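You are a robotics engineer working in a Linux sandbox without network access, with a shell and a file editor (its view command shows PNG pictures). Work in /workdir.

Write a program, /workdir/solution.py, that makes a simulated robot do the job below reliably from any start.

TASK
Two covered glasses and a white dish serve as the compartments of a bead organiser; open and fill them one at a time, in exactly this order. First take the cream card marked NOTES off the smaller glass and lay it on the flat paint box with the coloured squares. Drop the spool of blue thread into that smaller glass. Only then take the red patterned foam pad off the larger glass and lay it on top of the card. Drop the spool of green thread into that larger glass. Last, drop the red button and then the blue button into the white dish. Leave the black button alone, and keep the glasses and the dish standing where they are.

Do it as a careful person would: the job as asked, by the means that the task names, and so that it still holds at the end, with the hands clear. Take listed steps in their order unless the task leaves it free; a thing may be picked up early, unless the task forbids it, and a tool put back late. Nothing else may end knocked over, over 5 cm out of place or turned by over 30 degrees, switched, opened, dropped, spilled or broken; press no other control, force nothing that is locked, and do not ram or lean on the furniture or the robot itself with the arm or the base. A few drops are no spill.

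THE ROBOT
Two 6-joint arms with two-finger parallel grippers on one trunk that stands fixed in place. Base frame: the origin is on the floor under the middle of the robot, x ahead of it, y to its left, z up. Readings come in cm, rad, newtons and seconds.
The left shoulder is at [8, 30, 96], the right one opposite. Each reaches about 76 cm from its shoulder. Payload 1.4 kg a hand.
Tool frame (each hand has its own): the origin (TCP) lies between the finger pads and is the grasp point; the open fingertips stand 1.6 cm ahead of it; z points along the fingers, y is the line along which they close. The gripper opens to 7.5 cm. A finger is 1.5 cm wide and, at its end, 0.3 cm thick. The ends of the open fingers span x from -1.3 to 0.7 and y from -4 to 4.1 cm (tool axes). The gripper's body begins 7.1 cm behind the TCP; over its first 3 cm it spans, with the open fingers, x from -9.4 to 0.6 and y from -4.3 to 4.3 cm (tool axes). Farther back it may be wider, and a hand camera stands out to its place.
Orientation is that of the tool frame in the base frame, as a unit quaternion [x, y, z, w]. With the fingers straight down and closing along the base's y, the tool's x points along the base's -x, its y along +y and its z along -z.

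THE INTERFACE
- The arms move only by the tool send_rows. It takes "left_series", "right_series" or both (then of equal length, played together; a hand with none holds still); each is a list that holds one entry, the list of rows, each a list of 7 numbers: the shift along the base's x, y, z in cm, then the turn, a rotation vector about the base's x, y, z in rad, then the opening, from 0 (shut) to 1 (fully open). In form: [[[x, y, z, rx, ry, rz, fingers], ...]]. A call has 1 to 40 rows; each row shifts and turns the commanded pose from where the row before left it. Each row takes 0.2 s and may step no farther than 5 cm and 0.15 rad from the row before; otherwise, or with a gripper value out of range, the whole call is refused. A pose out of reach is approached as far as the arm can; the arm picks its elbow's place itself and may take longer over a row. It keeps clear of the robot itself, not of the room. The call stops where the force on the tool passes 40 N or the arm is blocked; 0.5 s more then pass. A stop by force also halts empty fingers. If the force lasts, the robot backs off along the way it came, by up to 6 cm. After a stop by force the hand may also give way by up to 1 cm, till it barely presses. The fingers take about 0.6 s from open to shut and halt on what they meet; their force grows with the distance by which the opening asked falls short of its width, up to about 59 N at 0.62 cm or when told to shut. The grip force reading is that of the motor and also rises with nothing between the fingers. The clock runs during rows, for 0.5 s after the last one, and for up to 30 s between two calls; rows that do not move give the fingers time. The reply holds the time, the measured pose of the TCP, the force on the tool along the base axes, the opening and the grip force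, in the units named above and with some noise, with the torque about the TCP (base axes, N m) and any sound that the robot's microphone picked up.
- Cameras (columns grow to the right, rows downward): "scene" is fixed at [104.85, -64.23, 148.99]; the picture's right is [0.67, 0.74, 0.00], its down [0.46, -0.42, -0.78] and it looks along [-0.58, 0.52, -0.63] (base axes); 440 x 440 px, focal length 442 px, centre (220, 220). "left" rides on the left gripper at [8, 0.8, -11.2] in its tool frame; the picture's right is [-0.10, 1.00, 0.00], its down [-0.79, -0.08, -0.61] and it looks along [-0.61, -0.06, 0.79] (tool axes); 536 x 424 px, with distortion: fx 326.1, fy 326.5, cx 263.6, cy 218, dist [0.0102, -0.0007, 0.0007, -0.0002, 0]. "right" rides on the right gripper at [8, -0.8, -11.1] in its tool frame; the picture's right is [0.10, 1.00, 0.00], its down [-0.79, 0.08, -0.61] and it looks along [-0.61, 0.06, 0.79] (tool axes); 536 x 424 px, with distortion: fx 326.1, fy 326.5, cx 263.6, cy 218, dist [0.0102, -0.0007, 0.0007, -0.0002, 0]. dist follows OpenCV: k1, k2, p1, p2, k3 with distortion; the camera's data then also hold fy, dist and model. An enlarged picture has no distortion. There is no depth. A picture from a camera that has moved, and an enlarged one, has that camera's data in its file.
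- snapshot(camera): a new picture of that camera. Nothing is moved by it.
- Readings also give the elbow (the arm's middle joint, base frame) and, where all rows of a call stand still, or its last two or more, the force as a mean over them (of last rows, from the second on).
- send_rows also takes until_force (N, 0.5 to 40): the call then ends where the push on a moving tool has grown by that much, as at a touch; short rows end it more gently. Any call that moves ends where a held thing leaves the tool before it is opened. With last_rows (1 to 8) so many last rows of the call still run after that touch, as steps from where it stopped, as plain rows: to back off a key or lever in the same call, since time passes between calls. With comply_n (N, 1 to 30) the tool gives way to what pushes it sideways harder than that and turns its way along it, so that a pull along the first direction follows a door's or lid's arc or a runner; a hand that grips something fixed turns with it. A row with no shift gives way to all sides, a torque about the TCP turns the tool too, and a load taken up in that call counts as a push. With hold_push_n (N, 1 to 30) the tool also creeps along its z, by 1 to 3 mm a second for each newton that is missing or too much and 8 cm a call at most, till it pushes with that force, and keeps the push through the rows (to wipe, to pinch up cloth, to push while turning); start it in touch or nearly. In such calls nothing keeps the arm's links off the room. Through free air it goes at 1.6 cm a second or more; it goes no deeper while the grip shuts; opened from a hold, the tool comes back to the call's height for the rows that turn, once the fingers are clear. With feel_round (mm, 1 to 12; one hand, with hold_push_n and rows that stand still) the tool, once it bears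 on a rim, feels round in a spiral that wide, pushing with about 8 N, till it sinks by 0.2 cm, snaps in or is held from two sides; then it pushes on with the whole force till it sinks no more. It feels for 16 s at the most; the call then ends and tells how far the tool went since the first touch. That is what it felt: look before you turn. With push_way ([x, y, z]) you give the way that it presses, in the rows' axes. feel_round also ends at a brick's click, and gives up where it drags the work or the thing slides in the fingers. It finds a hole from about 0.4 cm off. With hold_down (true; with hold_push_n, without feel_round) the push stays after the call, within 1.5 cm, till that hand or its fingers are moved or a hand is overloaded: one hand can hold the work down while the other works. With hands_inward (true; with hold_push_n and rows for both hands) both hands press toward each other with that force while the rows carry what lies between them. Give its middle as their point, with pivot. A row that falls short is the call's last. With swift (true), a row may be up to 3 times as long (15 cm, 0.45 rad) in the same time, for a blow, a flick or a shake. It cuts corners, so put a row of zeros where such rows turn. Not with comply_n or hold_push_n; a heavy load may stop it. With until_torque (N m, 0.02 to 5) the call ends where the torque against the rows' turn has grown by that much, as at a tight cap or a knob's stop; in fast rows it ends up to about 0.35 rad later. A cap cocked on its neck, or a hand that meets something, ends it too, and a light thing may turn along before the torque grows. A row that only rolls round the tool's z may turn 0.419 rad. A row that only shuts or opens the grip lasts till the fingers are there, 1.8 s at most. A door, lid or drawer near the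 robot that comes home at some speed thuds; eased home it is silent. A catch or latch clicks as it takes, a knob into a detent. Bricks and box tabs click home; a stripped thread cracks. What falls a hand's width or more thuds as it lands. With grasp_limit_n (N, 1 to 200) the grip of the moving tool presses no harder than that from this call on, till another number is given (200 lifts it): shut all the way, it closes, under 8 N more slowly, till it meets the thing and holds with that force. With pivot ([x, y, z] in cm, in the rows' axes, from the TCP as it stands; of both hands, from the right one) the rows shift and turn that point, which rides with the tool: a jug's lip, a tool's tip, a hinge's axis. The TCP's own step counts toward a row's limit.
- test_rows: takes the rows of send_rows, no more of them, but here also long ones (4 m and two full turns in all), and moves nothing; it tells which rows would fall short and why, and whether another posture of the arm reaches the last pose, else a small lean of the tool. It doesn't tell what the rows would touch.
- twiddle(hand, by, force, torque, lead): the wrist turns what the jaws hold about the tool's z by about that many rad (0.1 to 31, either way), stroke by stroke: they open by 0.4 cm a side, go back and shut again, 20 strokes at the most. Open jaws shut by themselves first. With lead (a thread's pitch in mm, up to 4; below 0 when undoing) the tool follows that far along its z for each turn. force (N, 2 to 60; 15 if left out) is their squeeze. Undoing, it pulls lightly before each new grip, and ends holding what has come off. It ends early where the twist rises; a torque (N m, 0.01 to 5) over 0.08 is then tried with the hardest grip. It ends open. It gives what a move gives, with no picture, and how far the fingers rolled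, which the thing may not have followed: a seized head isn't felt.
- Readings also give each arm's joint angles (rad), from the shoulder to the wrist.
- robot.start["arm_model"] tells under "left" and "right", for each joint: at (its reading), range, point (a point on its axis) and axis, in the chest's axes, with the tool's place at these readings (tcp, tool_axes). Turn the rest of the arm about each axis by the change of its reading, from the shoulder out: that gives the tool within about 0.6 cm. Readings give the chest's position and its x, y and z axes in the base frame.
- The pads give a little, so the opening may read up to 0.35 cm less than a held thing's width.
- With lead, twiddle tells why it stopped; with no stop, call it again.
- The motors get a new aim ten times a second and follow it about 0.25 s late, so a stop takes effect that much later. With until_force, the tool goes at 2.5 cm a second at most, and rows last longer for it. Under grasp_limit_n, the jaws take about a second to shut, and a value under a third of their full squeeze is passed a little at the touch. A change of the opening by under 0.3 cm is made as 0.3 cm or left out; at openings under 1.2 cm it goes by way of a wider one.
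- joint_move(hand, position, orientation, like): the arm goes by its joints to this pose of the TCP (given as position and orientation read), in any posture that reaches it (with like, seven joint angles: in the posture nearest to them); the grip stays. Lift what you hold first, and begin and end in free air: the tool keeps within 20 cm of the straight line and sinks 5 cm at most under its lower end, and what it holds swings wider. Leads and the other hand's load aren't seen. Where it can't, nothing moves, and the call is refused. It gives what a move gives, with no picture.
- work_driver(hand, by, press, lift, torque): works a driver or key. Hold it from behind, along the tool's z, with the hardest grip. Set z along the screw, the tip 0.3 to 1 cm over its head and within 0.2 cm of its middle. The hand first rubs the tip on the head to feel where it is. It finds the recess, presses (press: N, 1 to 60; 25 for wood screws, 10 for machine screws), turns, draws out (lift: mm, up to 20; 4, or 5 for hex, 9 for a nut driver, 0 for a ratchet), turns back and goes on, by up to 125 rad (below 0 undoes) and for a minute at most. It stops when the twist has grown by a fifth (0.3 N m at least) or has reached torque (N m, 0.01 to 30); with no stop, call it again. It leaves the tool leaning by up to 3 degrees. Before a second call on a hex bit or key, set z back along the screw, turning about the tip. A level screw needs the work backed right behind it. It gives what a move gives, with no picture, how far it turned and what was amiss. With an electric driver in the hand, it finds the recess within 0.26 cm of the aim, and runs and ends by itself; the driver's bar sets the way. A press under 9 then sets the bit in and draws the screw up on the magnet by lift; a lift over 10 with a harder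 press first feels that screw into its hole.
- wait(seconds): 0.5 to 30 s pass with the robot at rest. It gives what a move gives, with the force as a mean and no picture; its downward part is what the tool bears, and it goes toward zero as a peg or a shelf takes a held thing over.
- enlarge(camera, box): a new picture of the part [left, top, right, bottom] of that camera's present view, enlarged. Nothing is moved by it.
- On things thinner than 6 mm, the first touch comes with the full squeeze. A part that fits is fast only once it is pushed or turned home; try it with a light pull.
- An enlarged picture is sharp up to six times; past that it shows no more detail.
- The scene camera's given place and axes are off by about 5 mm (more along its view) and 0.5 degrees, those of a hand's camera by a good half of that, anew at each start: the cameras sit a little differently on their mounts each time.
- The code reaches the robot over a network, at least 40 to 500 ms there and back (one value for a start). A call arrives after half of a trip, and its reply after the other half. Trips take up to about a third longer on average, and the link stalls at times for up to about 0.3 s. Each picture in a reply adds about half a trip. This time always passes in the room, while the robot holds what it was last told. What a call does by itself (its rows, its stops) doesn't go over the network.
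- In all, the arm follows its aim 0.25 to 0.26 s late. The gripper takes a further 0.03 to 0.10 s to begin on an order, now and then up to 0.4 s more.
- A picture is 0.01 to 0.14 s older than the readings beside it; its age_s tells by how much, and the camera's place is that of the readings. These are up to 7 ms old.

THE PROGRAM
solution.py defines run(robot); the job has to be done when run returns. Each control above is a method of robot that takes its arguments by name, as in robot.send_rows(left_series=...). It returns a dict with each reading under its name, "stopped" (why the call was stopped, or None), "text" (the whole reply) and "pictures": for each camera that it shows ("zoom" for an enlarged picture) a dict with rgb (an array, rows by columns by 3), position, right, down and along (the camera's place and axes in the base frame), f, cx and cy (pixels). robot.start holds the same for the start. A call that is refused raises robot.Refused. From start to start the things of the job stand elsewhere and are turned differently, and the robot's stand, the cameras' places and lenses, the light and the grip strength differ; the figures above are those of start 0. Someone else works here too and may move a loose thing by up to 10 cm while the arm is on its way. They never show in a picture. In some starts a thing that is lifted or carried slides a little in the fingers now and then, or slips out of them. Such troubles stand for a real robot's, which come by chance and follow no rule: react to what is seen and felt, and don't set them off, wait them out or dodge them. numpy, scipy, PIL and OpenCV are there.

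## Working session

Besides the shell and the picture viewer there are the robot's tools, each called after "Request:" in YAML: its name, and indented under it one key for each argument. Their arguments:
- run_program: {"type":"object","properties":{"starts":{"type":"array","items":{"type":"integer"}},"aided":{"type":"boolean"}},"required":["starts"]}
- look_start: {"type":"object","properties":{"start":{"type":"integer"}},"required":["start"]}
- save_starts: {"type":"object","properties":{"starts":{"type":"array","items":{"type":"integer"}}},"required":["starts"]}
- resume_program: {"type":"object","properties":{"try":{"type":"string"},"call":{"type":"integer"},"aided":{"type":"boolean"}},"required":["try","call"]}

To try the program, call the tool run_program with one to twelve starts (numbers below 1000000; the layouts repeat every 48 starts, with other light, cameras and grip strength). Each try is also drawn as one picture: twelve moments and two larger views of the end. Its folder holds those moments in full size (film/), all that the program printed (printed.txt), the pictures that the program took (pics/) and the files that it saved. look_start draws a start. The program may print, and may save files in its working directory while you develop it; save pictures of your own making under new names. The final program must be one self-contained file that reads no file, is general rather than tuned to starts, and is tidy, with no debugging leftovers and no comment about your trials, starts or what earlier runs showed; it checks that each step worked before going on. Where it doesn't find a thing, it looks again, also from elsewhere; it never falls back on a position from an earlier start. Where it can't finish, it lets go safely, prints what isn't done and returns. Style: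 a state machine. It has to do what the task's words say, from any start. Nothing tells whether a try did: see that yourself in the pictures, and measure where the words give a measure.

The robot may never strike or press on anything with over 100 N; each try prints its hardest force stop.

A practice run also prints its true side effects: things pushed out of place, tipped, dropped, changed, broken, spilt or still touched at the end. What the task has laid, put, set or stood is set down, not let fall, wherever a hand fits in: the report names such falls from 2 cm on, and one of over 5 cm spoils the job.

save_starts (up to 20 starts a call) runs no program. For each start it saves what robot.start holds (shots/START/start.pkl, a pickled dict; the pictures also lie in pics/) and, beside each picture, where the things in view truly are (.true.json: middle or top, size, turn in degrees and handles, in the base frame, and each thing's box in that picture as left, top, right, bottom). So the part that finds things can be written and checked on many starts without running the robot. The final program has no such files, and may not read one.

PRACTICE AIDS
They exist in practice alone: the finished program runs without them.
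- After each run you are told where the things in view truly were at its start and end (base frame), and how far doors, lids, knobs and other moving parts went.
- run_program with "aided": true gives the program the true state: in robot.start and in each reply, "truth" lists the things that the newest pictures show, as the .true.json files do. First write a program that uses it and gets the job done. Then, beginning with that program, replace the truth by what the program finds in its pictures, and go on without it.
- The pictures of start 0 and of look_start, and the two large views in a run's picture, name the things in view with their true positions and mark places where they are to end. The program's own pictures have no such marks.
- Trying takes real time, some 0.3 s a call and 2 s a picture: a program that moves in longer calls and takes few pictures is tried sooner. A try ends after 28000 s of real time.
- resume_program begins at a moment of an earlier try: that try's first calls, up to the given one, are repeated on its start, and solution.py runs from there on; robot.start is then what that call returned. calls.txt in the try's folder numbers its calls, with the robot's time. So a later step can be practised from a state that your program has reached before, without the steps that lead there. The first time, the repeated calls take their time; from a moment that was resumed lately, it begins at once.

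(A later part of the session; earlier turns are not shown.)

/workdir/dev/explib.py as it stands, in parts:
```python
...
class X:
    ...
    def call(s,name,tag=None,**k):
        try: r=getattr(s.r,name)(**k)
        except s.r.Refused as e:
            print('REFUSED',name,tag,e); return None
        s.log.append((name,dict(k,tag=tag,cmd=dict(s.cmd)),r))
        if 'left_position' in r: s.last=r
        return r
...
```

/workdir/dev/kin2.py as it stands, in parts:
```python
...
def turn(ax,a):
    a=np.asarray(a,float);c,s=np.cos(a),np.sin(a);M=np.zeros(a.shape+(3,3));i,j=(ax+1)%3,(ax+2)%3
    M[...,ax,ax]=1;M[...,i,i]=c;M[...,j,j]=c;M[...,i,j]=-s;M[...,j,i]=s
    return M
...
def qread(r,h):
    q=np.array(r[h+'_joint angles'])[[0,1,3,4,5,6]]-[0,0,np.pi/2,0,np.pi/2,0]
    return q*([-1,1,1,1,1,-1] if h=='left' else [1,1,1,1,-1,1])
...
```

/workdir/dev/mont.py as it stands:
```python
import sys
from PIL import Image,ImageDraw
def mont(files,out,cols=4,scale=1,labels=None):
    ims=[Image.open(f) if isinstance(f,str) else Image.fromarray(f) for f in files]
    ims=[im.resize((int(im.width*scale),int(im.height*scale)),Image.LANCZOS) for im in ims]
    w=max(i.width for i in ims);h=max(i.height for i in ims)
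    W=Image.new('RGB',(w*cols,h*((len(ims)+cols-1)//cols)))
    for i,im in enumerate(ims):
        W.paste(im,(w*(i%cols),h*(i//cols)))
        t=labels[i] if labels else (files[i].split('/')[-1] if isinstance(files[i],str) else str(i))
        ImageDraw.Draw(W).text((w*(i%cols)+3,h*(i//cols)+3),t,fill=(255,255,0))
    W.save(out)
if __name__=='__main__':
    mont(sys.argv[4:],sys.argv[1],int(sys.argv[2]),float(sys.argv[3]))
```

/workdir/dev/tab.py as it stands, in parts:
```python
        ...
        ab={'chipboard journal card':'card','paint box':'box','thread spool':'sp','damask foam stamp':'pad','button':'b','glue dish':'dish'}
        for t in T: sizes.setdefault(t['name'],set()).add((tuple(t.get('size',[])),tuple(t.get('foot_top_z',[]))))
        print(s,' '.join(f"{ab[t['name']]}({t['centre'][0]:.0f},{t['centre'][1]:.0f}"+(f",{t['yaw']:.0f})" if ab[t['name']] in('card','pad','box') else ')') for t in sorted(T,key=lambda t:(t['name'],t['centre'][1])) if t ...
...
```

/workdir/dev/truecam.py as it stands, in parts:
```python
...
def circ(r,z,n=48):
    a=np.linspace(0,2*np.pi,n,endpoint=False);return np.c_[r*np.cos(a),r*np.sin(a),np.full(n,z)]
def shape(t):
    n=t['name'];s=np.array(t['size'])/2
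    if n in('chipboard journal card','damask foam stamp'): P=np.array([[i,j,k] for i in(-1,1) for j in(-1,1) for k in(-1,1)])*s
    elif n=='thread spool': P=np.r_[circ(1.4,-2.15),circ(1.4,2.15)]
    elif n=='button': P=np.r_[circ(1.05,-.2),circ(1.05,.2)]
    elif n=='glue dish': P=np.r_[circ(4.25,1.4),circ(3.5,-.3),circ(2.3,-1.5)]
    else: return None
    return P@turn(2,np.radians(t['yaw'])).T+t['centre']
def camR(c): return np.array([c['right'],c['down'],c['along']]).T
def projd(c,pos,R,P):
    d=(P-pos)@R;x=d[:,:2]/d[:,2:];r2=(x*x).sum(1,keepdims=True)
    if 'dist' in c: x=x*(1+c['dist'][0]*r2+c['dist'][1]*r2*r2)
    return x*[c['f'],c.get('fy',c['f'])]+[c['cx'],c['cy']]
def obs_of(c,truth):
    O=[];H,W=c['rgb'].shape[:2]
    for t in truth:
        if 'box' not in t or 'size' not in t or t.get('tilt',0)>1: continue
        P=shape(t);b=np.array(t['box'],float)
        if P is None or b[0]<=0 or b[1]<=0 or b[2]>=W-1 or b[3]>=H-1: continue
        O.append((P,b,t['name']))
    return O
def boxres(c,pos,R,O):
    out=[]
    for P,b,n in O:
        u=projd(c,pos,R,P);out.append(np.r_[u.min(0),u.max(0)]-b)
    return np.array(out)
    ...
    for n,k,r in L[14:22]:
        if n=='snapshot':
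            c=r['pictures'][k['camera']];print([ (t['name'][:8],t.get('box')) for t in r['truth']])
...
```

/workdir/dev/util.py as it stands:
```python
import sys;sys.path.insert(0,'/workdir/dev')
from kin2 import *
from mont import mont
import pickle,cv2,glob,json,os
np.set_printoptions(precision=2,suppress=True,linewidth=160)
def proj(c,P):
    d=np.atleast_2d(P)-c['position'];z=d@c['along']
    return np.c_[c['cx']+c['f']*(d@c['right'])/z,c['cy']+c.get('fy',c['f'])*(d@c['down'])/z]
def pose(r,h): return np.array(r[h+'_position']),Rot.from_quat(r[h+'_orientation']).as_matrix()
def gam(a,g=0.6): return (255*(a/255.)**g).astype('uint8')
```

View /workdir/pics/a.png

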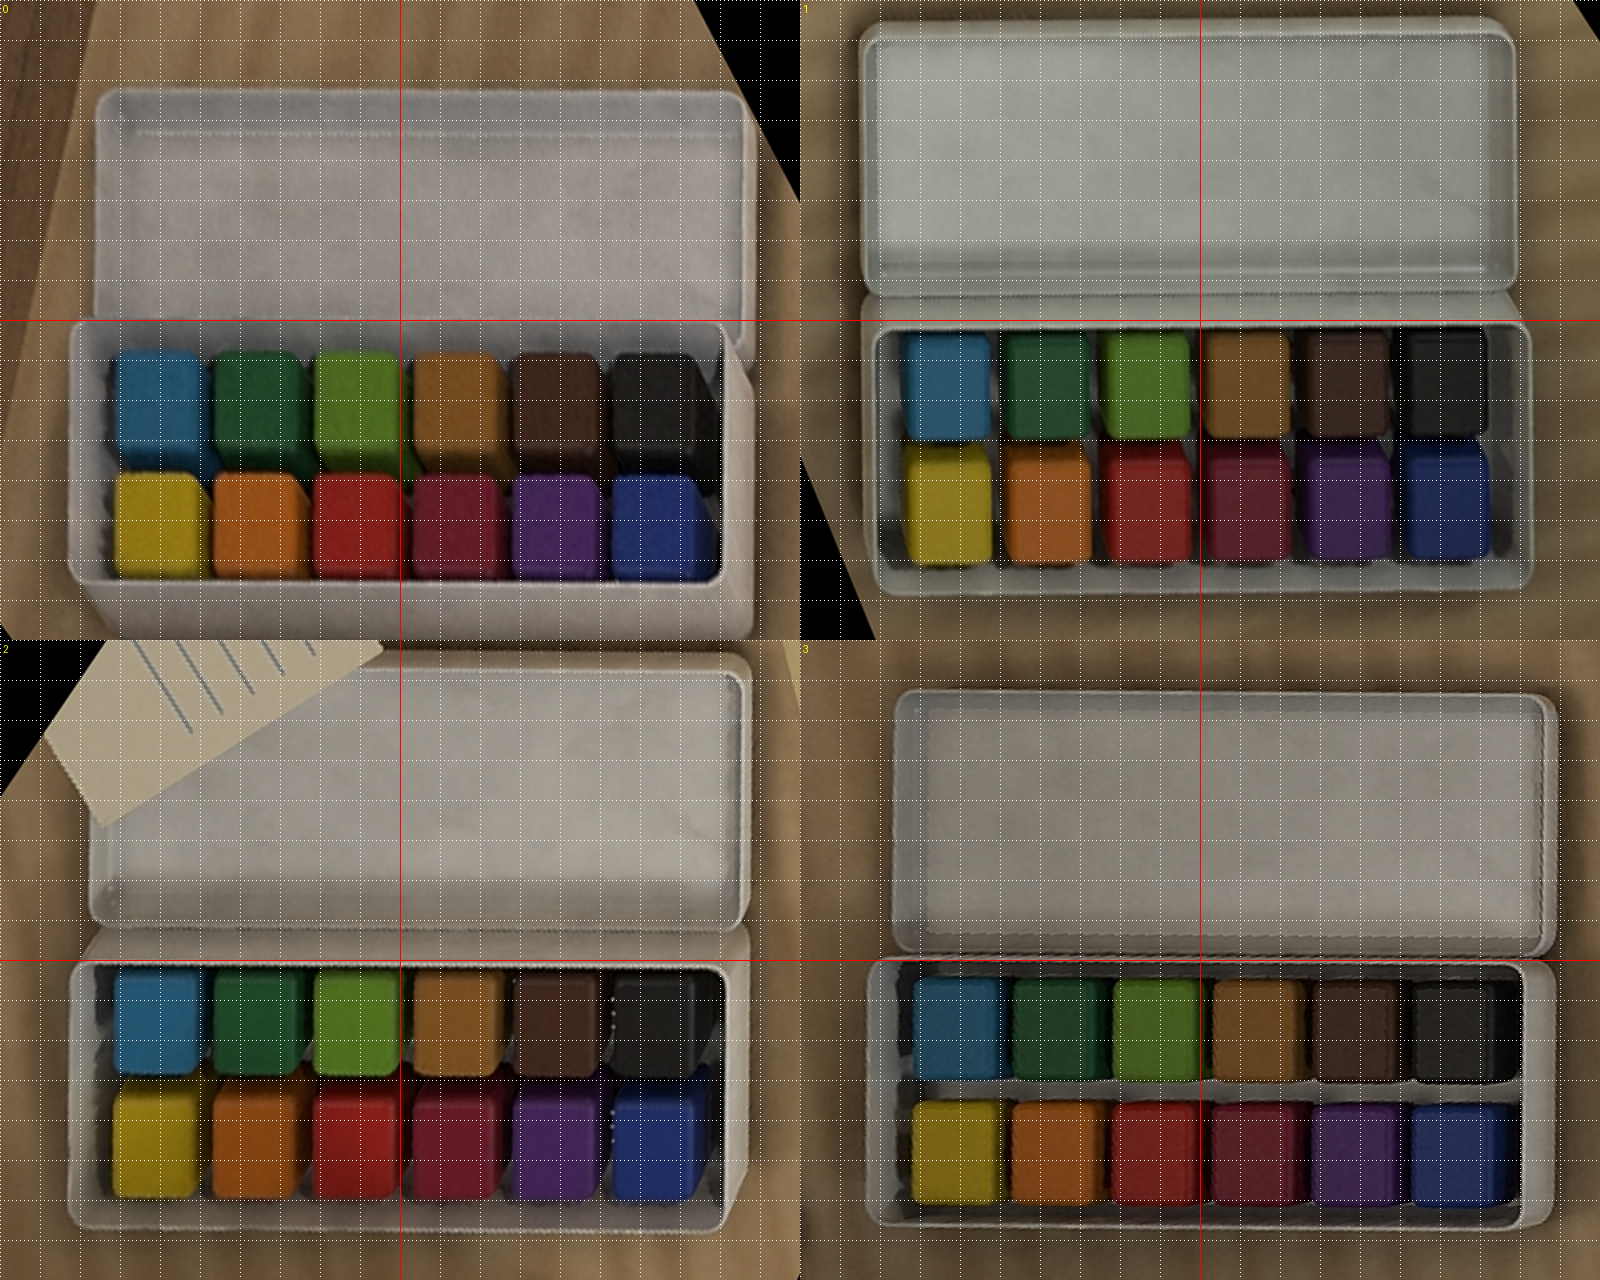

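```bash
cd /workdir && cat >> dev/truecam.py <<'E'
def true_scene(s):
    d=pickle.load(open(f'/workdir/shots/{s}/start.pkl','rb'))
    c0=d['pictures']['scene'];tr=json.load(open(f'/workdir/shots/{s}/pics/000_scene.true.json'))['things']
    O=obs_of(c0,tr)
    f=lambda x:np.r_[boxres(c0,c0['position']+x[:3],Rot.from_rotvec(x[3:]).as_matrix()@camR(c0),O).ravel()*2,x[:3]/.7,x[3:]/0.01]
    x=least_squares(f,np.zeros(6),loss='soft_l1').x;x=least_squares(f,x,loss='cauchy',f_scale=1.5).x
    return d,tr,c0['position']+x[:3],Rot.from_rotvec(x[3:]).as_matrix()@camR(c0),x
E
python3 - <<'E'
import sys;sys.path.insert(0,'dev')
from truecam import *
S={};XS=[]
for s in range(59):
    if s==29: continue
    d,tr,pos,R,x=true_scene(s);c=d['pictures']['scene'];im=c['rgb'].astype(float);XS.append(np.r_[R.T@x[:3],np.degrees(R.T@x[3:])])
    def samp(P):
        u=projd(c,pos,R,np.atleast_2d(P)).astype(int);ok=(u>=0).all(1)&(u<440).all(1)
        return np.median(im[u[ok,1],u[ok,0]],0) if ok.any() else None
    T=[t for t in tr if 'size' in t];C=np.array([t['centre'] for t in T if 'bray' not in t['name']])
    rng=np.random.default_rng(0);P=rng.uniform(C.min(0),C.max(0),(500,3));P[:,2]=80
    wood=samp(P)
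    def add(n,P,rel=True):
        v=samp(P)
        if v is None:return
        l=np.log(v+6)-np.log(wood+6)*rel
        S.setdefault(n,[]).append([l[0]-l[1],l[2]-l[1],l.mean()])
    add('wood',P,False)
    sp=sorted([t for t in T if t['name']=='thread spool'],key=lambda t:t['centre'][1])
    bt=sorted([t for t in T if t['name']=='button'],key=lambda t:t['centre'][1])
    for t in T:
        L=lambda P:np.array(P,float)@turn(2,np.radians(t['yaw'])).T+t['centre']
        U=lambda a,b,z:np.c_[rng.uniform(-a,a,100),rng.uniform(-b,b,100),np.full(100,z)]
        if t['name']=='paint box':
            for j,y in enumerate((-1.8,-4.9)):
                for i in range(6): add(f'pan{j}{i}',L(U(.5,.5,.4)+[-6.25+2.5*i,y,0]))
            add('lid',L(U(6,2,-.7)+[0,3.4,0]))
        if 'card' in t['name']: add('card',L(U(6,3.5,.1)))
        if 'stamp' in t['name']: add('pad',L(U(3.5,5,.4)))
        if 'dish' in t['name']: add('dish',L(U(2.5,2.5,1.5)))
    if len(sp)==2:
        for t,n in zip(sp,('green','blue')):
            v=pos-t['centre'];v[2]=0;v*=1.25/np.linalg.norm(v)
            add(n+'sp',np.array(t['centre'])+v+rng.normal(0,.2,(30,3)));add('sptop',np.array(t['centre'])+circ(.8,2.2))
    if len(bt)==3:
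        for t,n in zip(bt,('red','blue','black')): add(n+'b',np.array(t['centre'])+circ(.6,.2))
for k,v in S.items():
    v=np.array(v);print(f'{k:8}',np.median(v,0),np.percentile(v,4,0),np.percentile(v,96,0))
print(np.std(XS,0),np.abs(XS).max(0))
E
```

```text
wood     [ 0.21 -0.33  4.64] [ 0.17 -0.36  4.45] [ 0.26 -0.28  4.75]
card     [-0.13  0.14  0.39] [-0.14  0.11  0.22] [-0.11  0.16  0.49]
pan00    [-0.88  0.56 -0.22] [-1.01  0.5  -0.41] [-0.7   0.59 -0.08]
pan01    [-0.84 -0.16 -0.6 ] [-1.02 -0.25 -0.79] [-0.62 -0.04 -0.45]
pan02    [-0.48 -0.75 -0.29] [-0.52 -0.95 -0.46] [-0.44 -0.52 -0.18]
pan03    [ 0.19 -0.41 -0.28] [ 0.15 -0.53 -0.43] [ 0.22 -0.22 -0.15]
pan04    [ 0.17  0.07 -0.7 ] [ 0.07 -0.02 -0.93] [ 0.26  0.18 -0.53]
pan05    [-0.15  0.24 -0.95] [-0.19  0.19 -1.25] [-0.12  0.28 -0.68]
pan10    [-0.03 -1.27 -0.19] [-0.06 -1.79 -0.48] [ 0.   -0.83  0.01]
pan11    [ 0.38 -0.72 -0.25] [ 0.34 -1.03 -0.42] [ 0.42 -0.39 -0.09]
pan12    [ 1.02  0.15 -0.53] [ 0.77  0.06 -0.74] [ 1.21  0.2  -0.33]
pan13    [ 0.83  0.54 -0.55] [ 0.57  0.41 -0.73] [ 1.01  0.63 -0.36]
pan14    [ 0.27  1.02 -0.4 ] [ 0.15  0.82 -0.54] [ 0.36  1.11 -0.29]
pan15    [-0.42  0.96 -0.49] [-0.52  0.57 -0.7 ] [-0.26  1.04 -0.33]
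lid      [-0.17  0.25  0.41] [-0.18  0.23  0.3 ] [-0.15  0.27  0.54]
pad      [ 0.62  0.36 -0.6 ] [ 0.51  0.32 -0.78] [ 0.7   0.4  -0.39]
dish     [-0.17  0.27  0.3 ] [-0.2   0.21 -0.05] [-0.12  0.29  0.58]
greensp  [-0.72 -0.41 -0.94] [-0.79 -0.54 -1.29] [ 0.53  0.33 -0.61]
sptop    [-0.15  0.23  0.33] [-0.18  0.19  0.01] [-0.12  0.27  0.52]
bluesp   [-0.55  0.76 -0.74] [-0.62  0.3  -1.12] [-0.15  0.85 -0.25]
redb     [ 0.94  0.02 -0.9 ] [ 0.35 -0.11 -1.19] [ 1.27  0.23 -0.19]
blueb    [-0.44  0.74 -0.66] [-0.61  0.48 -0.88] [-0.22  0.86 -0.04]
blackb   [-0.04  0.08 -1.23] [-0.13 -0.08 -1.59] [ 0.11  0.25 -0.36]
[0.29 0.33 0.49 0.29 0.32 0.27] [0.85 0.78 1.18 0.7  0.72 0.69]
```

```bash
cd /workdir && cat > dev/vis0.py <<'E'
from util import *
from scipy.ndimage import map_coordinates
TABLE=80.
def ramp(x,lo,hi): return np.clip((x-lo)/(hi-lo),0,1)
def rotvec(v): return Rot.from_rotvec(v).as_matrix()
PAN_TINTS=[(-.88,.56),(-.84,-.16),(-.48,-.75),(.19,-.41),None,None,(-.03,-1.27),(.38,-.72),(1.02,.15),(.83,.54),(.27,1.02),(-.42,.96)]
def hue(a,b,t,width=0.3):
    n=np.hypot(*t);along=(a*t[0]+b*t[1])/n;across=np.abs(a*t[1]-b*t[0])/n
    return ramp(along,0.35*n,0.6*n)*ramp(across/np.maximum(along,.05),width,0.5*width)
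CL={
 'wood':lambda a,b,l:ramp(np.hypot(a-.02,(b+.03)*.75),.16,.08)*ramp(l,-1.1,-.8),
 'white':lambda a,b,l:ramp(np.hypot(a+.18,b-.29),.2,.1)*ramp(l,-.6,-.3),
 'cream':lambda a,b,l:ramp(np.hypot(a+.135,b-.135),.115,.055)*ramp(l,-.5,-.2),
 'red':lambda a,b,l:ramp(a,.14,.45)*ramp(b,-.45,-.25),
 'blue':lambda a,b,l:ramp(b-a,.55,.8)*ramp(b,.3,.42)*ramp(a,0,-.15),
 'green':lambda a,b,l:ramp(a,-.2,-.45)*ramp(b,.1,-.1),
 'dark':lambda a,b,l:ramp(l,-.4,-.8)*ramp(np.hypot(a+.1,b-.18),.4,.25),
 'foam':lambda a,b,l:ramp(b+.3*a,.08,.2)*ramp(a,-.4,-.3)*np.maximum(ramp(l,-.9,-.6),ramp(a,0,.2)),
 'damask':lambda a,b,l:ramp(b,.1,.22)*ramp(a,-.05,.15)*ramp(b,.8,.6),
}
for i,t in enumerate(PAN_TINTS):
    if t: CL[i]=lambda a,b,l,t=t:hue(a,b,t)
class View:
    def __init__(s,c,pos,rot,free=None):
        rgb=c['rgb'];s.f=c['f'];s.c=np.array([c['cx'],c['cy']])-.5
        if 'dist' in c:
            K=np.array([[s.f,0,s.c[0]],[0,c['fy'],s.c[1]],[0,0,1]]);K2=K.copy();K2[1,1]=s.f
            mx,my=cv2.initUndistortRectifyMap(K,np.array(c['dist']),None,K2,rgb.shape[1::-1],cv2.CV_32FC1)
            rgb=cv2.remap(rgb,mx,my,cv2.INTER_CUBIC,borderMode=cv2.BORDER_REPLICATE)
        s.rgb=rgb;s.pos=pos;s.rot=rot
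        s.free=np.ones(rgb.shape[:2],'f4') if free is None else free
        s.img=cv2.GaussianBlur(rgb.astype('f4'),(0,0),0.8)
        g=np.log(s.img+6);F=np.dstack([g[...,0]-g[...,1],g[...,2]-g[...,1],g.mean(2)])
        v,u=np.mgrid[2:rgb.shape[0]:5,2:rgb.shape[1]:5].reshape(2,-1)
        P=s.ground(np.c_[u,v],TABLE);S=cv2.blur(F,(5,5))[v,u]
        ok=(s.free[v,u]>0)&(P[:,0]>36)&(P[:,0]<68)&(abs(P[:,1]-10)<65)&(abs(S[:,0]-.23)<.1)&(abs(S[:,1]+.34)<.11)
        s.wood=np.median(S[ok],0) if ok.sum()>50 else np.array([.21,-.33,4.6])
        s.F=F-s.wood.astype('f4');s.maps={}
    def cls(s,n):
        if n not in s.maps: s.maps[n]=CL[n](*s.F.transpose(2,0,1)).astype('f4')
        return s.maps[n]
    def proj(s,P):
        d=(P-s.pos)@s.rot;return s.c+s.f*d[...,:2]/np.maximum(d[...,2:],1e-2)
    def ground(s,U,z):
        d=np.c_[(U-s.c)/s.f,np.ones(len(U))]@s.rot.T
        return s.pos+d*((z-s.pos[2])/np.minimum(d[:,2:],-1e-3))
def sample(im,U):
    U=np.clip(U,-1e4,1e4).astype('f4');sh=U.shape[:-1]
    U=U.reshape(-1,sh[-1],2)
    return cv2.remap(im,U,None,cv2.INTER_LINEAR).reshape(sh+im.shape[2:])
def ring(r,n):
    a=np.arange(n)*2*np.pi/n;N=np.c_[np.cos(a),np.sin(a)];return r*N,N
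def rect(hx,hy,step,inset=0.35):
    P=[];N=[]
    for n,h,w in(((1,0),hx,hy),((-1,0),hx,hy),((0,1),hy,hx),((0,-1),hy,hx)):
        for t in np.linspace(inset-w,w-inset,max(2,int(round(2*w/step)))):
            P.append((n[0]*h-n[1]*t,n[1]*h+n[0]*t));N.append(n)
    return np.array(P),np.array(N,float)
def lift(P,z): return np.c_[P,np.broadcast_to(z,len(P))]
def prism(outline,z0,z1,eye,cls,far_only=False):
    P,N=outline;near=((eye[:2]-P)*N).sum(1)>0
    z=np.where(near==(eye[2]>(z0+z1)/2),z0,z1);k=~near if far_only else np.ones(len(P),bool)
    T=np.c_[-N[:,1],N[:,0],0*z]*(1 if eye[2]>(z0+z1)/2 else -1)
    return cls,lift(P,z)[k],T[k]
PANS=[np.array([-6.25+2.5*(i%6),-1.8-3.1*(i//6)]) for i in range(12)]
G=dict(card=(6.35,3.8,.2),pad=(4.4,5.85,.8),pan=(1.025,1.25,1.2),button=(1.08,.1,.3),spool=(1.4,3.9,4.3,1.22),dish=(4.22,2.85))
def contour(kind,col,eye):
    if kind=='card': return [prism(rect(*G['card'][:2],.6),0,G['card'][2],eye,'cream')]
    if kind=='pad': return [prism(rect(*G['pad'][:2],.6,.6),0,G['pad'][2],eye,'foam')]
    if kind=='box':
        P,N=rect(*G['pan'][:2],.8,.55)
        return [prism((P+c,N),0,G['pan'][2],eye,i,True) for i,c in enumerate(PANS) if PAN_TINTS[i]]
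    if kind=='button': return [prism(ring(G['button'][0],24),*G['button'][1:],eye,col)]
    if kind=='dish': return [prism(ring(G['dish'][0],40),G['dish'][1]-.1,G['dish'][1]+.1,eye,'white')]
    if kind=='spool':
        r,z0,z1,rt=G['spool']
        out=[prism(ring(r,24),z0,z1,eye,'white')]
        d=np.hypot(*eye[:2])
        if d>4:
            for sg in(-1,1):
                a=np.arctan2(eye[1],eye[0])+sg*np.arccos(rt/d);z=np.linspace(.7,2.8,5)
                out.append((col,np.c_[0*z+rt*np.cos(a),0*z+rt*np.sin(a),z],np.tile([0,0,sg*1.],(5,1))))
        return out
def grid(hx,hy,nx,ny): return np.stack(np.meshgrid(np.linspace(-hx,hx,nx),np.linspace(-hy,hy,ny)),-1).reshape(-1,2)
def marks(kind,col):
    if kind=='card': return [('cream',.2,rect(5.8,3.25,1.3)[0],1.),('cream',.2,rect(7.,4.45,1.5)[0],-.8)],np.arange(0,180,10)
    if kind=='pad': return [('damask',.8,grid(3.7,5.1,5,6),1.),('damask',.8,rect(5.2,6.7,1.5)[0],-.8)],np.arange(0,180,10)
    if kind=='box': return [(i,1.2,c+grid(.5,.6,2,2),.1) for i,c in enumerate(PANS) if PAN_TINTS[i]],np.arange(0,360,6)
    if kind=='button': return [(col,.3,np.r_[ring(.8,12)[0],ring(.4,4)[0]],1.),(col,.3,ring(1.7,16)[0],-.6),('wood',.3,ring(1.9,16)[0],.2)],[0]
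    if kind=='dish': return [('white',2.9,np.r_[ring(3.7,20)[0],ring(2,8)[0]],1.),('white',2.9,ring(5,24)[0],-.8)],[0]
    if kind=='spool': return [('white',4.3,ring(1.,12)[0],.6),('white',4.3,ring(2.1,12)[0],-.3),(col,1.5,ring(.6,6)[0],.5)],[0]
def search(v,kind,col,centre,half,z0,step=.25):
    M,yaws=marks(kind,col);pad=int(max(np.linalg.norm(m[2],axis=1).max() for m in M)/step)+2
    n=(np.broadcast_to(half,2)/step).astype(int)
    X=centre[:2]+step*np.stack(np.mgrid[-n[0]-pad:n[0]+pad+1,-n[1]-pad:n[1]+pad+1],-1)
    U={z:v.proj(np.dstack([X,np.full(X.shape[:2],z0+z)])) for z in{m[1] for m in M}}
    maps=[sample(v.cls(c)*v.free,U[z])*(w/len(P)) for c,z,P,w in M]
    best=(-9,)
    for yaw in np.radians(yaws):
        S=np.zeros(2*n+1,'f4')
        for m,(c,z,P,w) in zip(maps,M):
            for i,j in np.rint(P@turn(2,yaw)[:2,:2].T/step).astype(int)+pad: S+=m[i:i+S.shape[0],j:j+S.shape[1]]
        S=cv2.GaussianBlur(S,(0,0),.8)
        i,j=np.unravel_index(S.argmax(),S.shape)
        if S[i,j]>best[0]: best=(S[i,j],np.r_[X[i+pad,j+pad],z0],turn(2,yaw))
    return best
def edges(v,parts,p,R,reach):
    out=[];seen=0
    s=np.arange(-reach-4,reach+4.01,.5)
    for c,P,T in parts:
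        if not len(P): continue
        W=p+P@R.T;U=v.proj(W);t=v.proj(W+.01*T@R.T)-U
        N=np.c_[-t[:,1],t[:,0]];N/=np.linalg.norm(N,axis=1,keepdims=True)+1e-12
        L=U[:,None]+s[:,None]*N[:,None]
        fr=sample(v.free,L)>.99;m=sample(v.cls(c),L);im=sample(v.img,L)
        seen+=fr[:,len(s)//2-5:len(s)//2+6].all(1).sum()
        k=np.r_[np.ones(6),0,0,0,-np.ones(6)][None]/6
        st=cv2.filter2D(m,-1,k)*(cv2.erode(fr.astype('u1'),np.ones((1,11)))>0)*(abs(s)<=reach)
        j=(st*(1-.3*(s/reach)**2)).argmax(1);r=np.arange(len(P))
        g=np.linalg.norm(np.gradient(im,axis=1),axis=2)
        j2=np.clip((g*np.exp(-.5*((s-s[j][:,None])/2.5)**2)).argmax(1),3,len(s)-4)
        w=g[r[:,None],j2[:,None]+np.arange(-3,4)];w=np.maximum(w-.6*w.max(1,keepdims=True),1e-9)
        off=s[j2]+.5*(w*np.arange(-3,4)).sum(1)/w.sum(1)
        ok=st[r,j]>.3
        out.append(np.c_[P,N,U+off[:,None]*N][ok])
    return np.vstack(out),seen
def resid(v,E,p,R):
    W=p+E[:,:3]@R.T;d=(W-v.pos)@v.rot;N=E[:,3:5];x=d[:,:2]/d[:,2:]
    r=((v.c+v.f*x-E[:,5:7])*N).sum(1)
    g=(v.f/d[:,2:]*np.c_[N,-(N*x).sum(1)])@v.rot.T
    return r,g,W
def refine(v,kind,col,p0,R0,sig=(2,2,2,.1,.1,.2)):
    x=np.zeros(6);p,R=p0,R0;px=v.f/np.linalg.norm(p0-v.pos);w0=1/np.array(sig)**2
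    big=kind in('card','pad','dish')
    for cm in((1.3,.6,.25,.12) if big else (.6,.3,.12)):
        reach=max(3,round(cm*px))
        parts=contour(kind,col,(v.pos-p)@R)
        E,seen=edges(v,parts,p,R,reach)
        if len(E)<8: return None
        for sc in np.geomspace(reach,max(.7,reach/6),5):
            r,g,W=resid(v,E,p,R);Jm=np.c_[g,np.cross(W-p,g)]
            w=1/(1+(r/sc)**2)**2/max(1,sc/2)**2
            d=-np.linalg.solve(Jm.T@(Jm*w[:,None])+np.diag(w0),Jm.T@(w*r)+w0*x)
            x+=d;p=p+d[:3];R=rotvec(d[3:])@R
    r,g,W=resid(v,E,p,R);ok=abs(r)<max(1.2,.06*px)
    tot=sum(len(P) for c,P,T in parts)
    return dict(p=p,R=R,E=E[ok],fit=ok.sum()/max(seen,1),cover=ok.sum()/tot,rms=np.sqrt((r[ok]**2).mean()) if ok.any() else 9,bad=E[~ok])
def named(truth):
    out={}
    T=[t for t in truth if 'size' in t]
    sp=sorted([t for t in T if t['name']=='thread spool'],key=lambda t:t['centre'][1])
    bt=sorted([t for t in T if t['name']=='button'],key=lambda t:t['centre'][1])
    for t,n in zip(sp,('green','blue')): out[('spool',n)]=t
    for t,n in zip(bt,('red','blue','dark')): out[('button',n)]=t
    for t in T:
        k={'chipboard journal card':'card','paint box':'box','damask foam stamp':'pad','glue dish':'dish'}.get(t['name'])
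        if k: out[(k,None)]=t
    return {k:(np.r_[t['centre'][:2],t['foot_top_z'][0]],turn(2,np.radians(t['yaw']))) for k,t in out.items()}
def finger_pts(gap,sg):
    y=gap/2
    return np.array([[.7,y,1.6],[-.6,y,1.6],[.7,y+.3,1.6],[-.6,y+.3,1.6],[.7,y+2.6,-4.5],[.7,y+2.6,-7.1],[.7,y,-7.1],[-9.4,y,-5],[-9.4,y,-7.1],[-9.4,y+2.6,-5]])*[1,sg,1]
def handfree(c,r,h):
    p,R=pose(r,h);m=np.zeros(c['rgb'].shape[:2],'u1');gap=r[h+'_finger_gap']
    for P in(finger_pts(gap,1),finger_pts(gap,-1),np.array([[x,y,z] for x in(-9.4,.7) for y in(-4.5,4.5) for z in(-5,-10)])):
        cv2.fillConvexPoly(m,cv2.convexHull(proj(c,p+P@R.T).astype('i4')),1)
    return 1-cv2.dilate(m,np.ones((25,25))).astype('f4')
def camR(c): return Rot.from_matrix(np.array([c['right'],c['down'],c['along']]).T).as_matrix()
E
cat > dev/t1.py <<'E'
from vis0 import *
import time
OUT={}
for s in (0,4,12,26):
    L=pickle.load(open(f'/workdir/runs/005_start{s}/log.pkl','rb'))
    T=named(L[-1][2]['truth']);ims=[];rec=[];t0=time.time()
    for n,k,r in L:
        if 'left_position' in r: last=r;cmd=k.get('cmd')
        if n not in('snapshot','enlarge'): continue
        h=k['camera'];c=r['pictures']['zoom' if n=='enlarge' else h]
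        v=View(c,c['position'],camR(c),handfree(c,last,h) if h!='scene' else None)
        im=v.rgb.copy();S={}
        for (kind,col),(p,R) in T.items():
            u=v.proj(p)
            if u.min()<-40 or (u>np.array(im.shape[1::-1])+40).any(): continue
            d=v.pos-p
            if d[2]/np.linalg.norm(d)<.25: continue
            sc,p0,R0=search(v,kind,col,p,7,p[2])
            if sc<.35: continue
            if (R0.T@R)[0,0]<0 and kind in('card','pad'): R0=R0@turn(2,np.pi)
            f=refine(v,kind,col,p0,R0)
            if f is None: continue
            good=f['fit']>.6 and f['cover']>.4
            for e in f['E']: cv2.circle(im,tuple(np.rint(e[5:7]).astype(int)),1,(0,255,0) if good else (255,255,0),-1)
            for e in f['bad']: cv2.circle(im,tuple(np.rint(e[5:7]).astype(int)),1,(255,0,0),-1)
            cv2.putText(im,f"{sc:.1f} {f['fit']:.1f} {f['rms']:.2f}",tuple(v.proj(f['p']).astype(int)),0,.4,(255,255,255))
            if good: S[(kind,col)]=f
        ims.append(im);rec.append(dict(h=h,f=v.f,c=v.c,pos=v.pos,rot=v.rot,S=S,read={a:b for a,b in last.items() if a not in('pictures','truth')},cmd=cmd))
    OUT[s]=(T,rec);print(s,time.time()-t0,[len(x['S']) for x in rec])
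    if s==12: mont(ims[0:2]+ims[4:6]+ims[11:19],'/workdir/pics/a.png',4,.9)
pickle.dump(OUT,open('/workdir/dev/sight.pkl','wb'))
E
python3 dev/t1.py
```

```text
0 3.3543691635131836 [2, 1, 1, 1, 2, 1, 1, 1, 1, 1, 2, 2, 3, 2, 5, 5, 3, 3, 2, 3, 4, 3, 2, 3, 3, 3, 4, 3, 3, 2, 2, 2, 2, 2, 2, 3, 5, 3, 4, 1, 4, 3, 4, 3, 3, 2, 2, 4, 3, 2, 4, 3, 1, 5, 3, 1, 4, 4, 2]
4 3.3722617626190186 [1, 2, 1, 1, 1, 2, 1, 2, 1, 1, 1, 3, 3, 2, 5, 3, 5, 3, 5, 3, 3, 2, 1, 3, 2, 3, 2, 2, 3, 2, 2, 2, 2, 4, 1, 1, 5, 2, 2, 3, 2, 3, 2, 3, 1, 4, 4, 2, 3, 1, 2, 1, 2, 4, 4, 4, 3, 4, 3]
12 3.4493820667266846 [1, 2, 1, 1, 1, 2, 1, 2, 1, 1, 1, 2, 0, 4, 4, 4, 2, 0, 0, 2, 2, 3, 0, 2, 1, 2, 4, 2, 2, 1, 2, 2, 0, 4, 3, 2, 1, 2, 0, 2, 3, 3, 1, 4, 3, 4, 1, 4, 4, 1, 3, 3, 0, 4, 3, 1, 4, 4, 3]
26 3.102252244949341 [2, 2, 0, 1, 1, 1, 1, 1, 1, 1, 1, 5, 2, 3, 5, 1, 4, 3, 5, 2, 3, 1, 5, 1, 4, 3, 4, 2, 3, 1, 2, 3, 3, 1, 3, 3, 2, 3, 2, 2, 1, 3, 3, 1, 4, 1, 2, 2, 2, 2, 3, 3, 4, 2, 4, 2, 2, 2, 2]
```

View /workdir/pics/a.png

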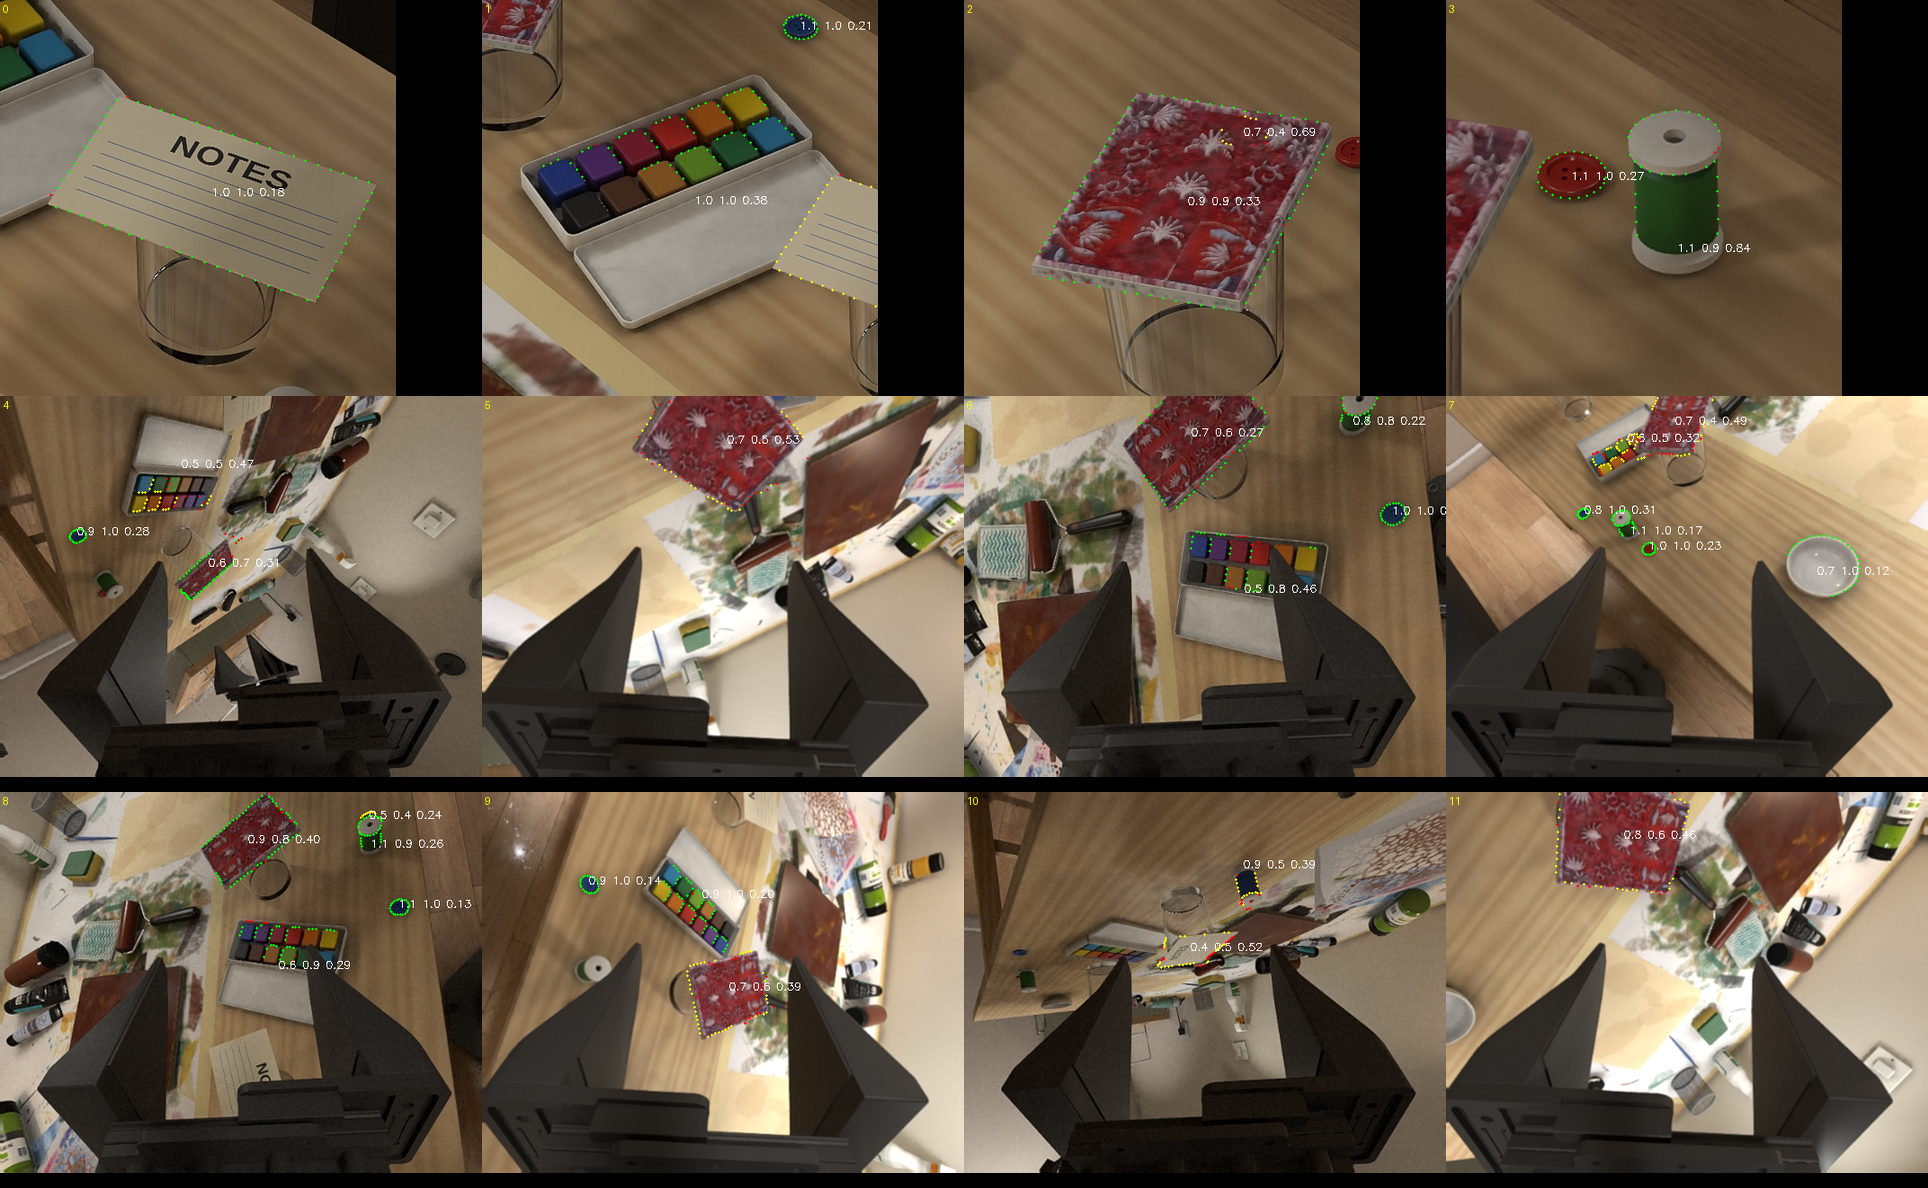

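```bash
cd /workdir && cat > dev/t2.py <<'E'
from vis0 import *
from scipy.optimize import least_squares
OUT=pickle.load(open('/workdir/dev/sight.pkl','rb'))
class V: pass
RES={};BIAS={}
for s,(T,rec) in OUT.items():
    names=list(T);T0=dict(T);T=dict(T)
    hand=[x for x in rec if x['h']!='scene']
    N=3*len(names)+6+6*len(hand);X=np.zeros(N)
    w0=np.r_[np.tile([1/.04,1/.04,1/.006],len(names)),np.tile([1/3,1/3,1/3,10,10,10],len(hand)+1)]**2
    for it,sc in enumerate([60,30,20,10,5,3,2,1.5,1,1,.8,.8,.8]):
        H=np.diag(w0);b=w0*X;k=0
        for x in rec:
            if x['h']!='scene':k+=1
            o=3*len(names)+6*(k if x['h']!='scene' else 0)
            v=V();v.f=x['f'];v.c=x['c'];v.pos=x['pos']+X[o:o+3];v.rot=rotvec(X[o+3:o+6])@x['rot'];x['v']=v;x['o']=o;x['rms']={}
            for n,f in x['S'].items():
                i=3*names.index(n);p=T0[n][0]+np.r_[X[i:i+2],0];R=turn(2,X[i+2])@T0[n][1] if n[0] in('card','pad','box') else np.eye(3)
                E=f['E'].copy()
                if n[0] not in('card','pad','box'): E[:,:3]=E[:,:3]@turn(2,np.arctan2(f['R'][1,0],f['R'][0,0])).T
                r,g,W=resid(v,E,p,R)
                Jm=np.c_[g[:,:2],np.cross(W-p,g)[:,2]*(n[0] in('card','pad','box')),-g,-np.cross(W-v.pos,g)];idx=np.r_[i:i+3,o:o+6]
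                rms=np.sqrt((r**2).mean());w=1/(1+(r/sc)**2)/(1+(rms/sc/2)**2)/.5**2
                H[np.ix_(idx,idx)]+=Jm.T@(Jm*w[:,None]);b[idx]+=Jm.T@(w*r);x['rms'][n]=rms
                if it==12 and rms<1.5: BIAS.setdefault((n[0],x['h']=='scene'),[]).append([r.mean(),r.mean()*np.linalg.norm(p-v.pos)/v.f,rms])
        X-=np.linalg.solve(H,b)
    C=np.linalg.inv(H);RES[s]=[]
    for x in hand:
        o=x['o'];sd=np.sqrt(np.diag(C)[o:o+6])
        if x['S'] and max(x['rms'].values())<1.2 and sd[:3].max()<.3:
            RES[s].append(dict(h=x['h'],read=x['read'],cmd=x['cmd'],pos=x['pos'],rot=x['rot'],tpos=x['v'].pos,trot=x['v'].rot,C=C[o:o+6,o:o+6]))
    print(s,len(RES[s]),X[3*len(names):][:3],np.degrees(X[3*len(names):][3:6]),np.round(sorted([r for x in rec for r in x['rms'].values()])[::-1][:25],1))
for k,v in sorted(BIAS.items()): print(k,len(v),np.round(np.median(v,0),3).tolist())
pickle.dump(RES,open('/workdir/dev/poses.pkl','wb'))
for x in RES[0]:
    if x['h']=='right':
        p,R=pose(x['read'],'right');D=x['trot']@x['rot'].T
        print(qread(x['read'],'right'),x['tpos']+D@(p-x['pos'])-p,np.degrees(Rot.from_matrix(D).as_rotvec()),np.sqrt(np.diag(x['C']))[:3].max().round(2))
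E
python3 dev/t2.py
```

```text
0 27 [ 1.57 -0.44 -0.35] [-0.04  1.01  0.5 ] [67.1  7.2  5.7  4.5  4.5  3.8  3.4  2.2  1.9  1.8  1.7  1.7  1.7  1.6  1.5  1.5  1.4  1.4  1.3  1.3  1.3  1.2  1.2  1.2  1.2]
4 29 [ 1.12  0.8  -0.58] [-0.35  0.32  0.46] [45.7 38.9 24.3 17.2 14.8 12.9  7.3  6.6  5.7  4.5  3.5  3.1  3.   2.7  2.2  2.2  1.8  1.8  1.8  1.6  1.5  1.4  1.4  1.2  1.2]
12 28 [1.18 0.48 0.01] [-0.08  0.24  0.24] [4.3 3.  2.7 1.9 1.8 1.7 1.4 1.3 1.2 1.2 1.2 1.1 1.1 1.  1.  1.  1.  0.9 0.9 0.8 0.8 0.7 0.7 0.7 0.7]
26 26 [ 1.21 -0.84  0.31] [ 0.11  0.8  -0.14] [5.5 3.7 3.7 3.6 3.  2.8 2.6 2.3 2.1 2.  2.  2.  1.9 1.6 1.6 1.5 1.4 1.3 1.3 1.2 1.2 1.2 1.1 1.1 1.1]
('box', False) 74 [-0.067, -0.01, 0.316]
('box', True) 3 [-0.441, -0.024, 0.697]
('button', False) 136 [0.22, 0.027, 0.375]
('button', True) 17 [-0.118, -0.005, 0.407]
('card', False) 70 [0.016, 0.002, 0.292]
('card', True) 9 [0.074, 0.002, 0.518]
('dish', False) 28 [0.333, 0.052, 0.942]
('dish', True) 2 [0.4, 0.012, 0.895]
('pad', False) 58 [0.147, 0.015, 0.593]
('pad', True) 5 [0.06, 0.002, 0.739]
('spool', False) 96 [0.246, 0.035, 0.488]
('spool', True) 6 [0.176, 0.005, 1.222]
[-0.57  0.11  0.13  1.36  0.59 -1.49] [-0.57  1.1   0.63] [ 0.44  4.29 -0.56] 0.24
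[-0.06 -0.02  0.03  1.24  0.01 -1.45] [-0.13 -0.5  -0.24] [0.15 4.96 0.62] 0.16
[ 0.53 -0.13  0.28  1.22 -0.7  -0.44] [ 0.2  -0.61  0.23] [-3.41  2.76 -0.21] 0.07
[ 0.6  -0.2   0.31  1.02 -0.71 -0.82] [ 0.28 -0.6  -0.01] [-3.79  2.69 -0.56] 0.13
[-0.03  0.26 -0.24  1.25  0.48 -0.72] [ 0.1  -0.   -0.08] [-1.72  5.2  -0.01] 0.07
[-0.32 -0.02  0.36  0.9   0.79  1.32] [ 0.67  0.18 -0.42] [0.22 4.61 0.14] 0.14
[-0.35  0.16 -0.21  1.34  0.29  1.22] [ 0.45 -0.05 -0.19] [1.87 5.41 0.34] 0.09
[-0.62  0.27  0.06  1.11  0.73 -0.18] [ 0.23 -0.02 -0.86] [4.18 2.63 2.75] 0.1
[-0.2   0.41 -0.33  1.31  0.32 -1.49] [-1.11  0.48  0.01] [-1.31  2.36 -0.13] 0.29
[-0.68 -0.04  0.53  0.94  1.08  1.71] [ 0.77  0.7  -0.12] [1.51 3.99 0.04] 0.07
[-0.63  0.47 -0.06  1.31  0.96  0.64] [ 0.05 -0.09 -0.38] [4.01 1.46 0.19] 0.13
```

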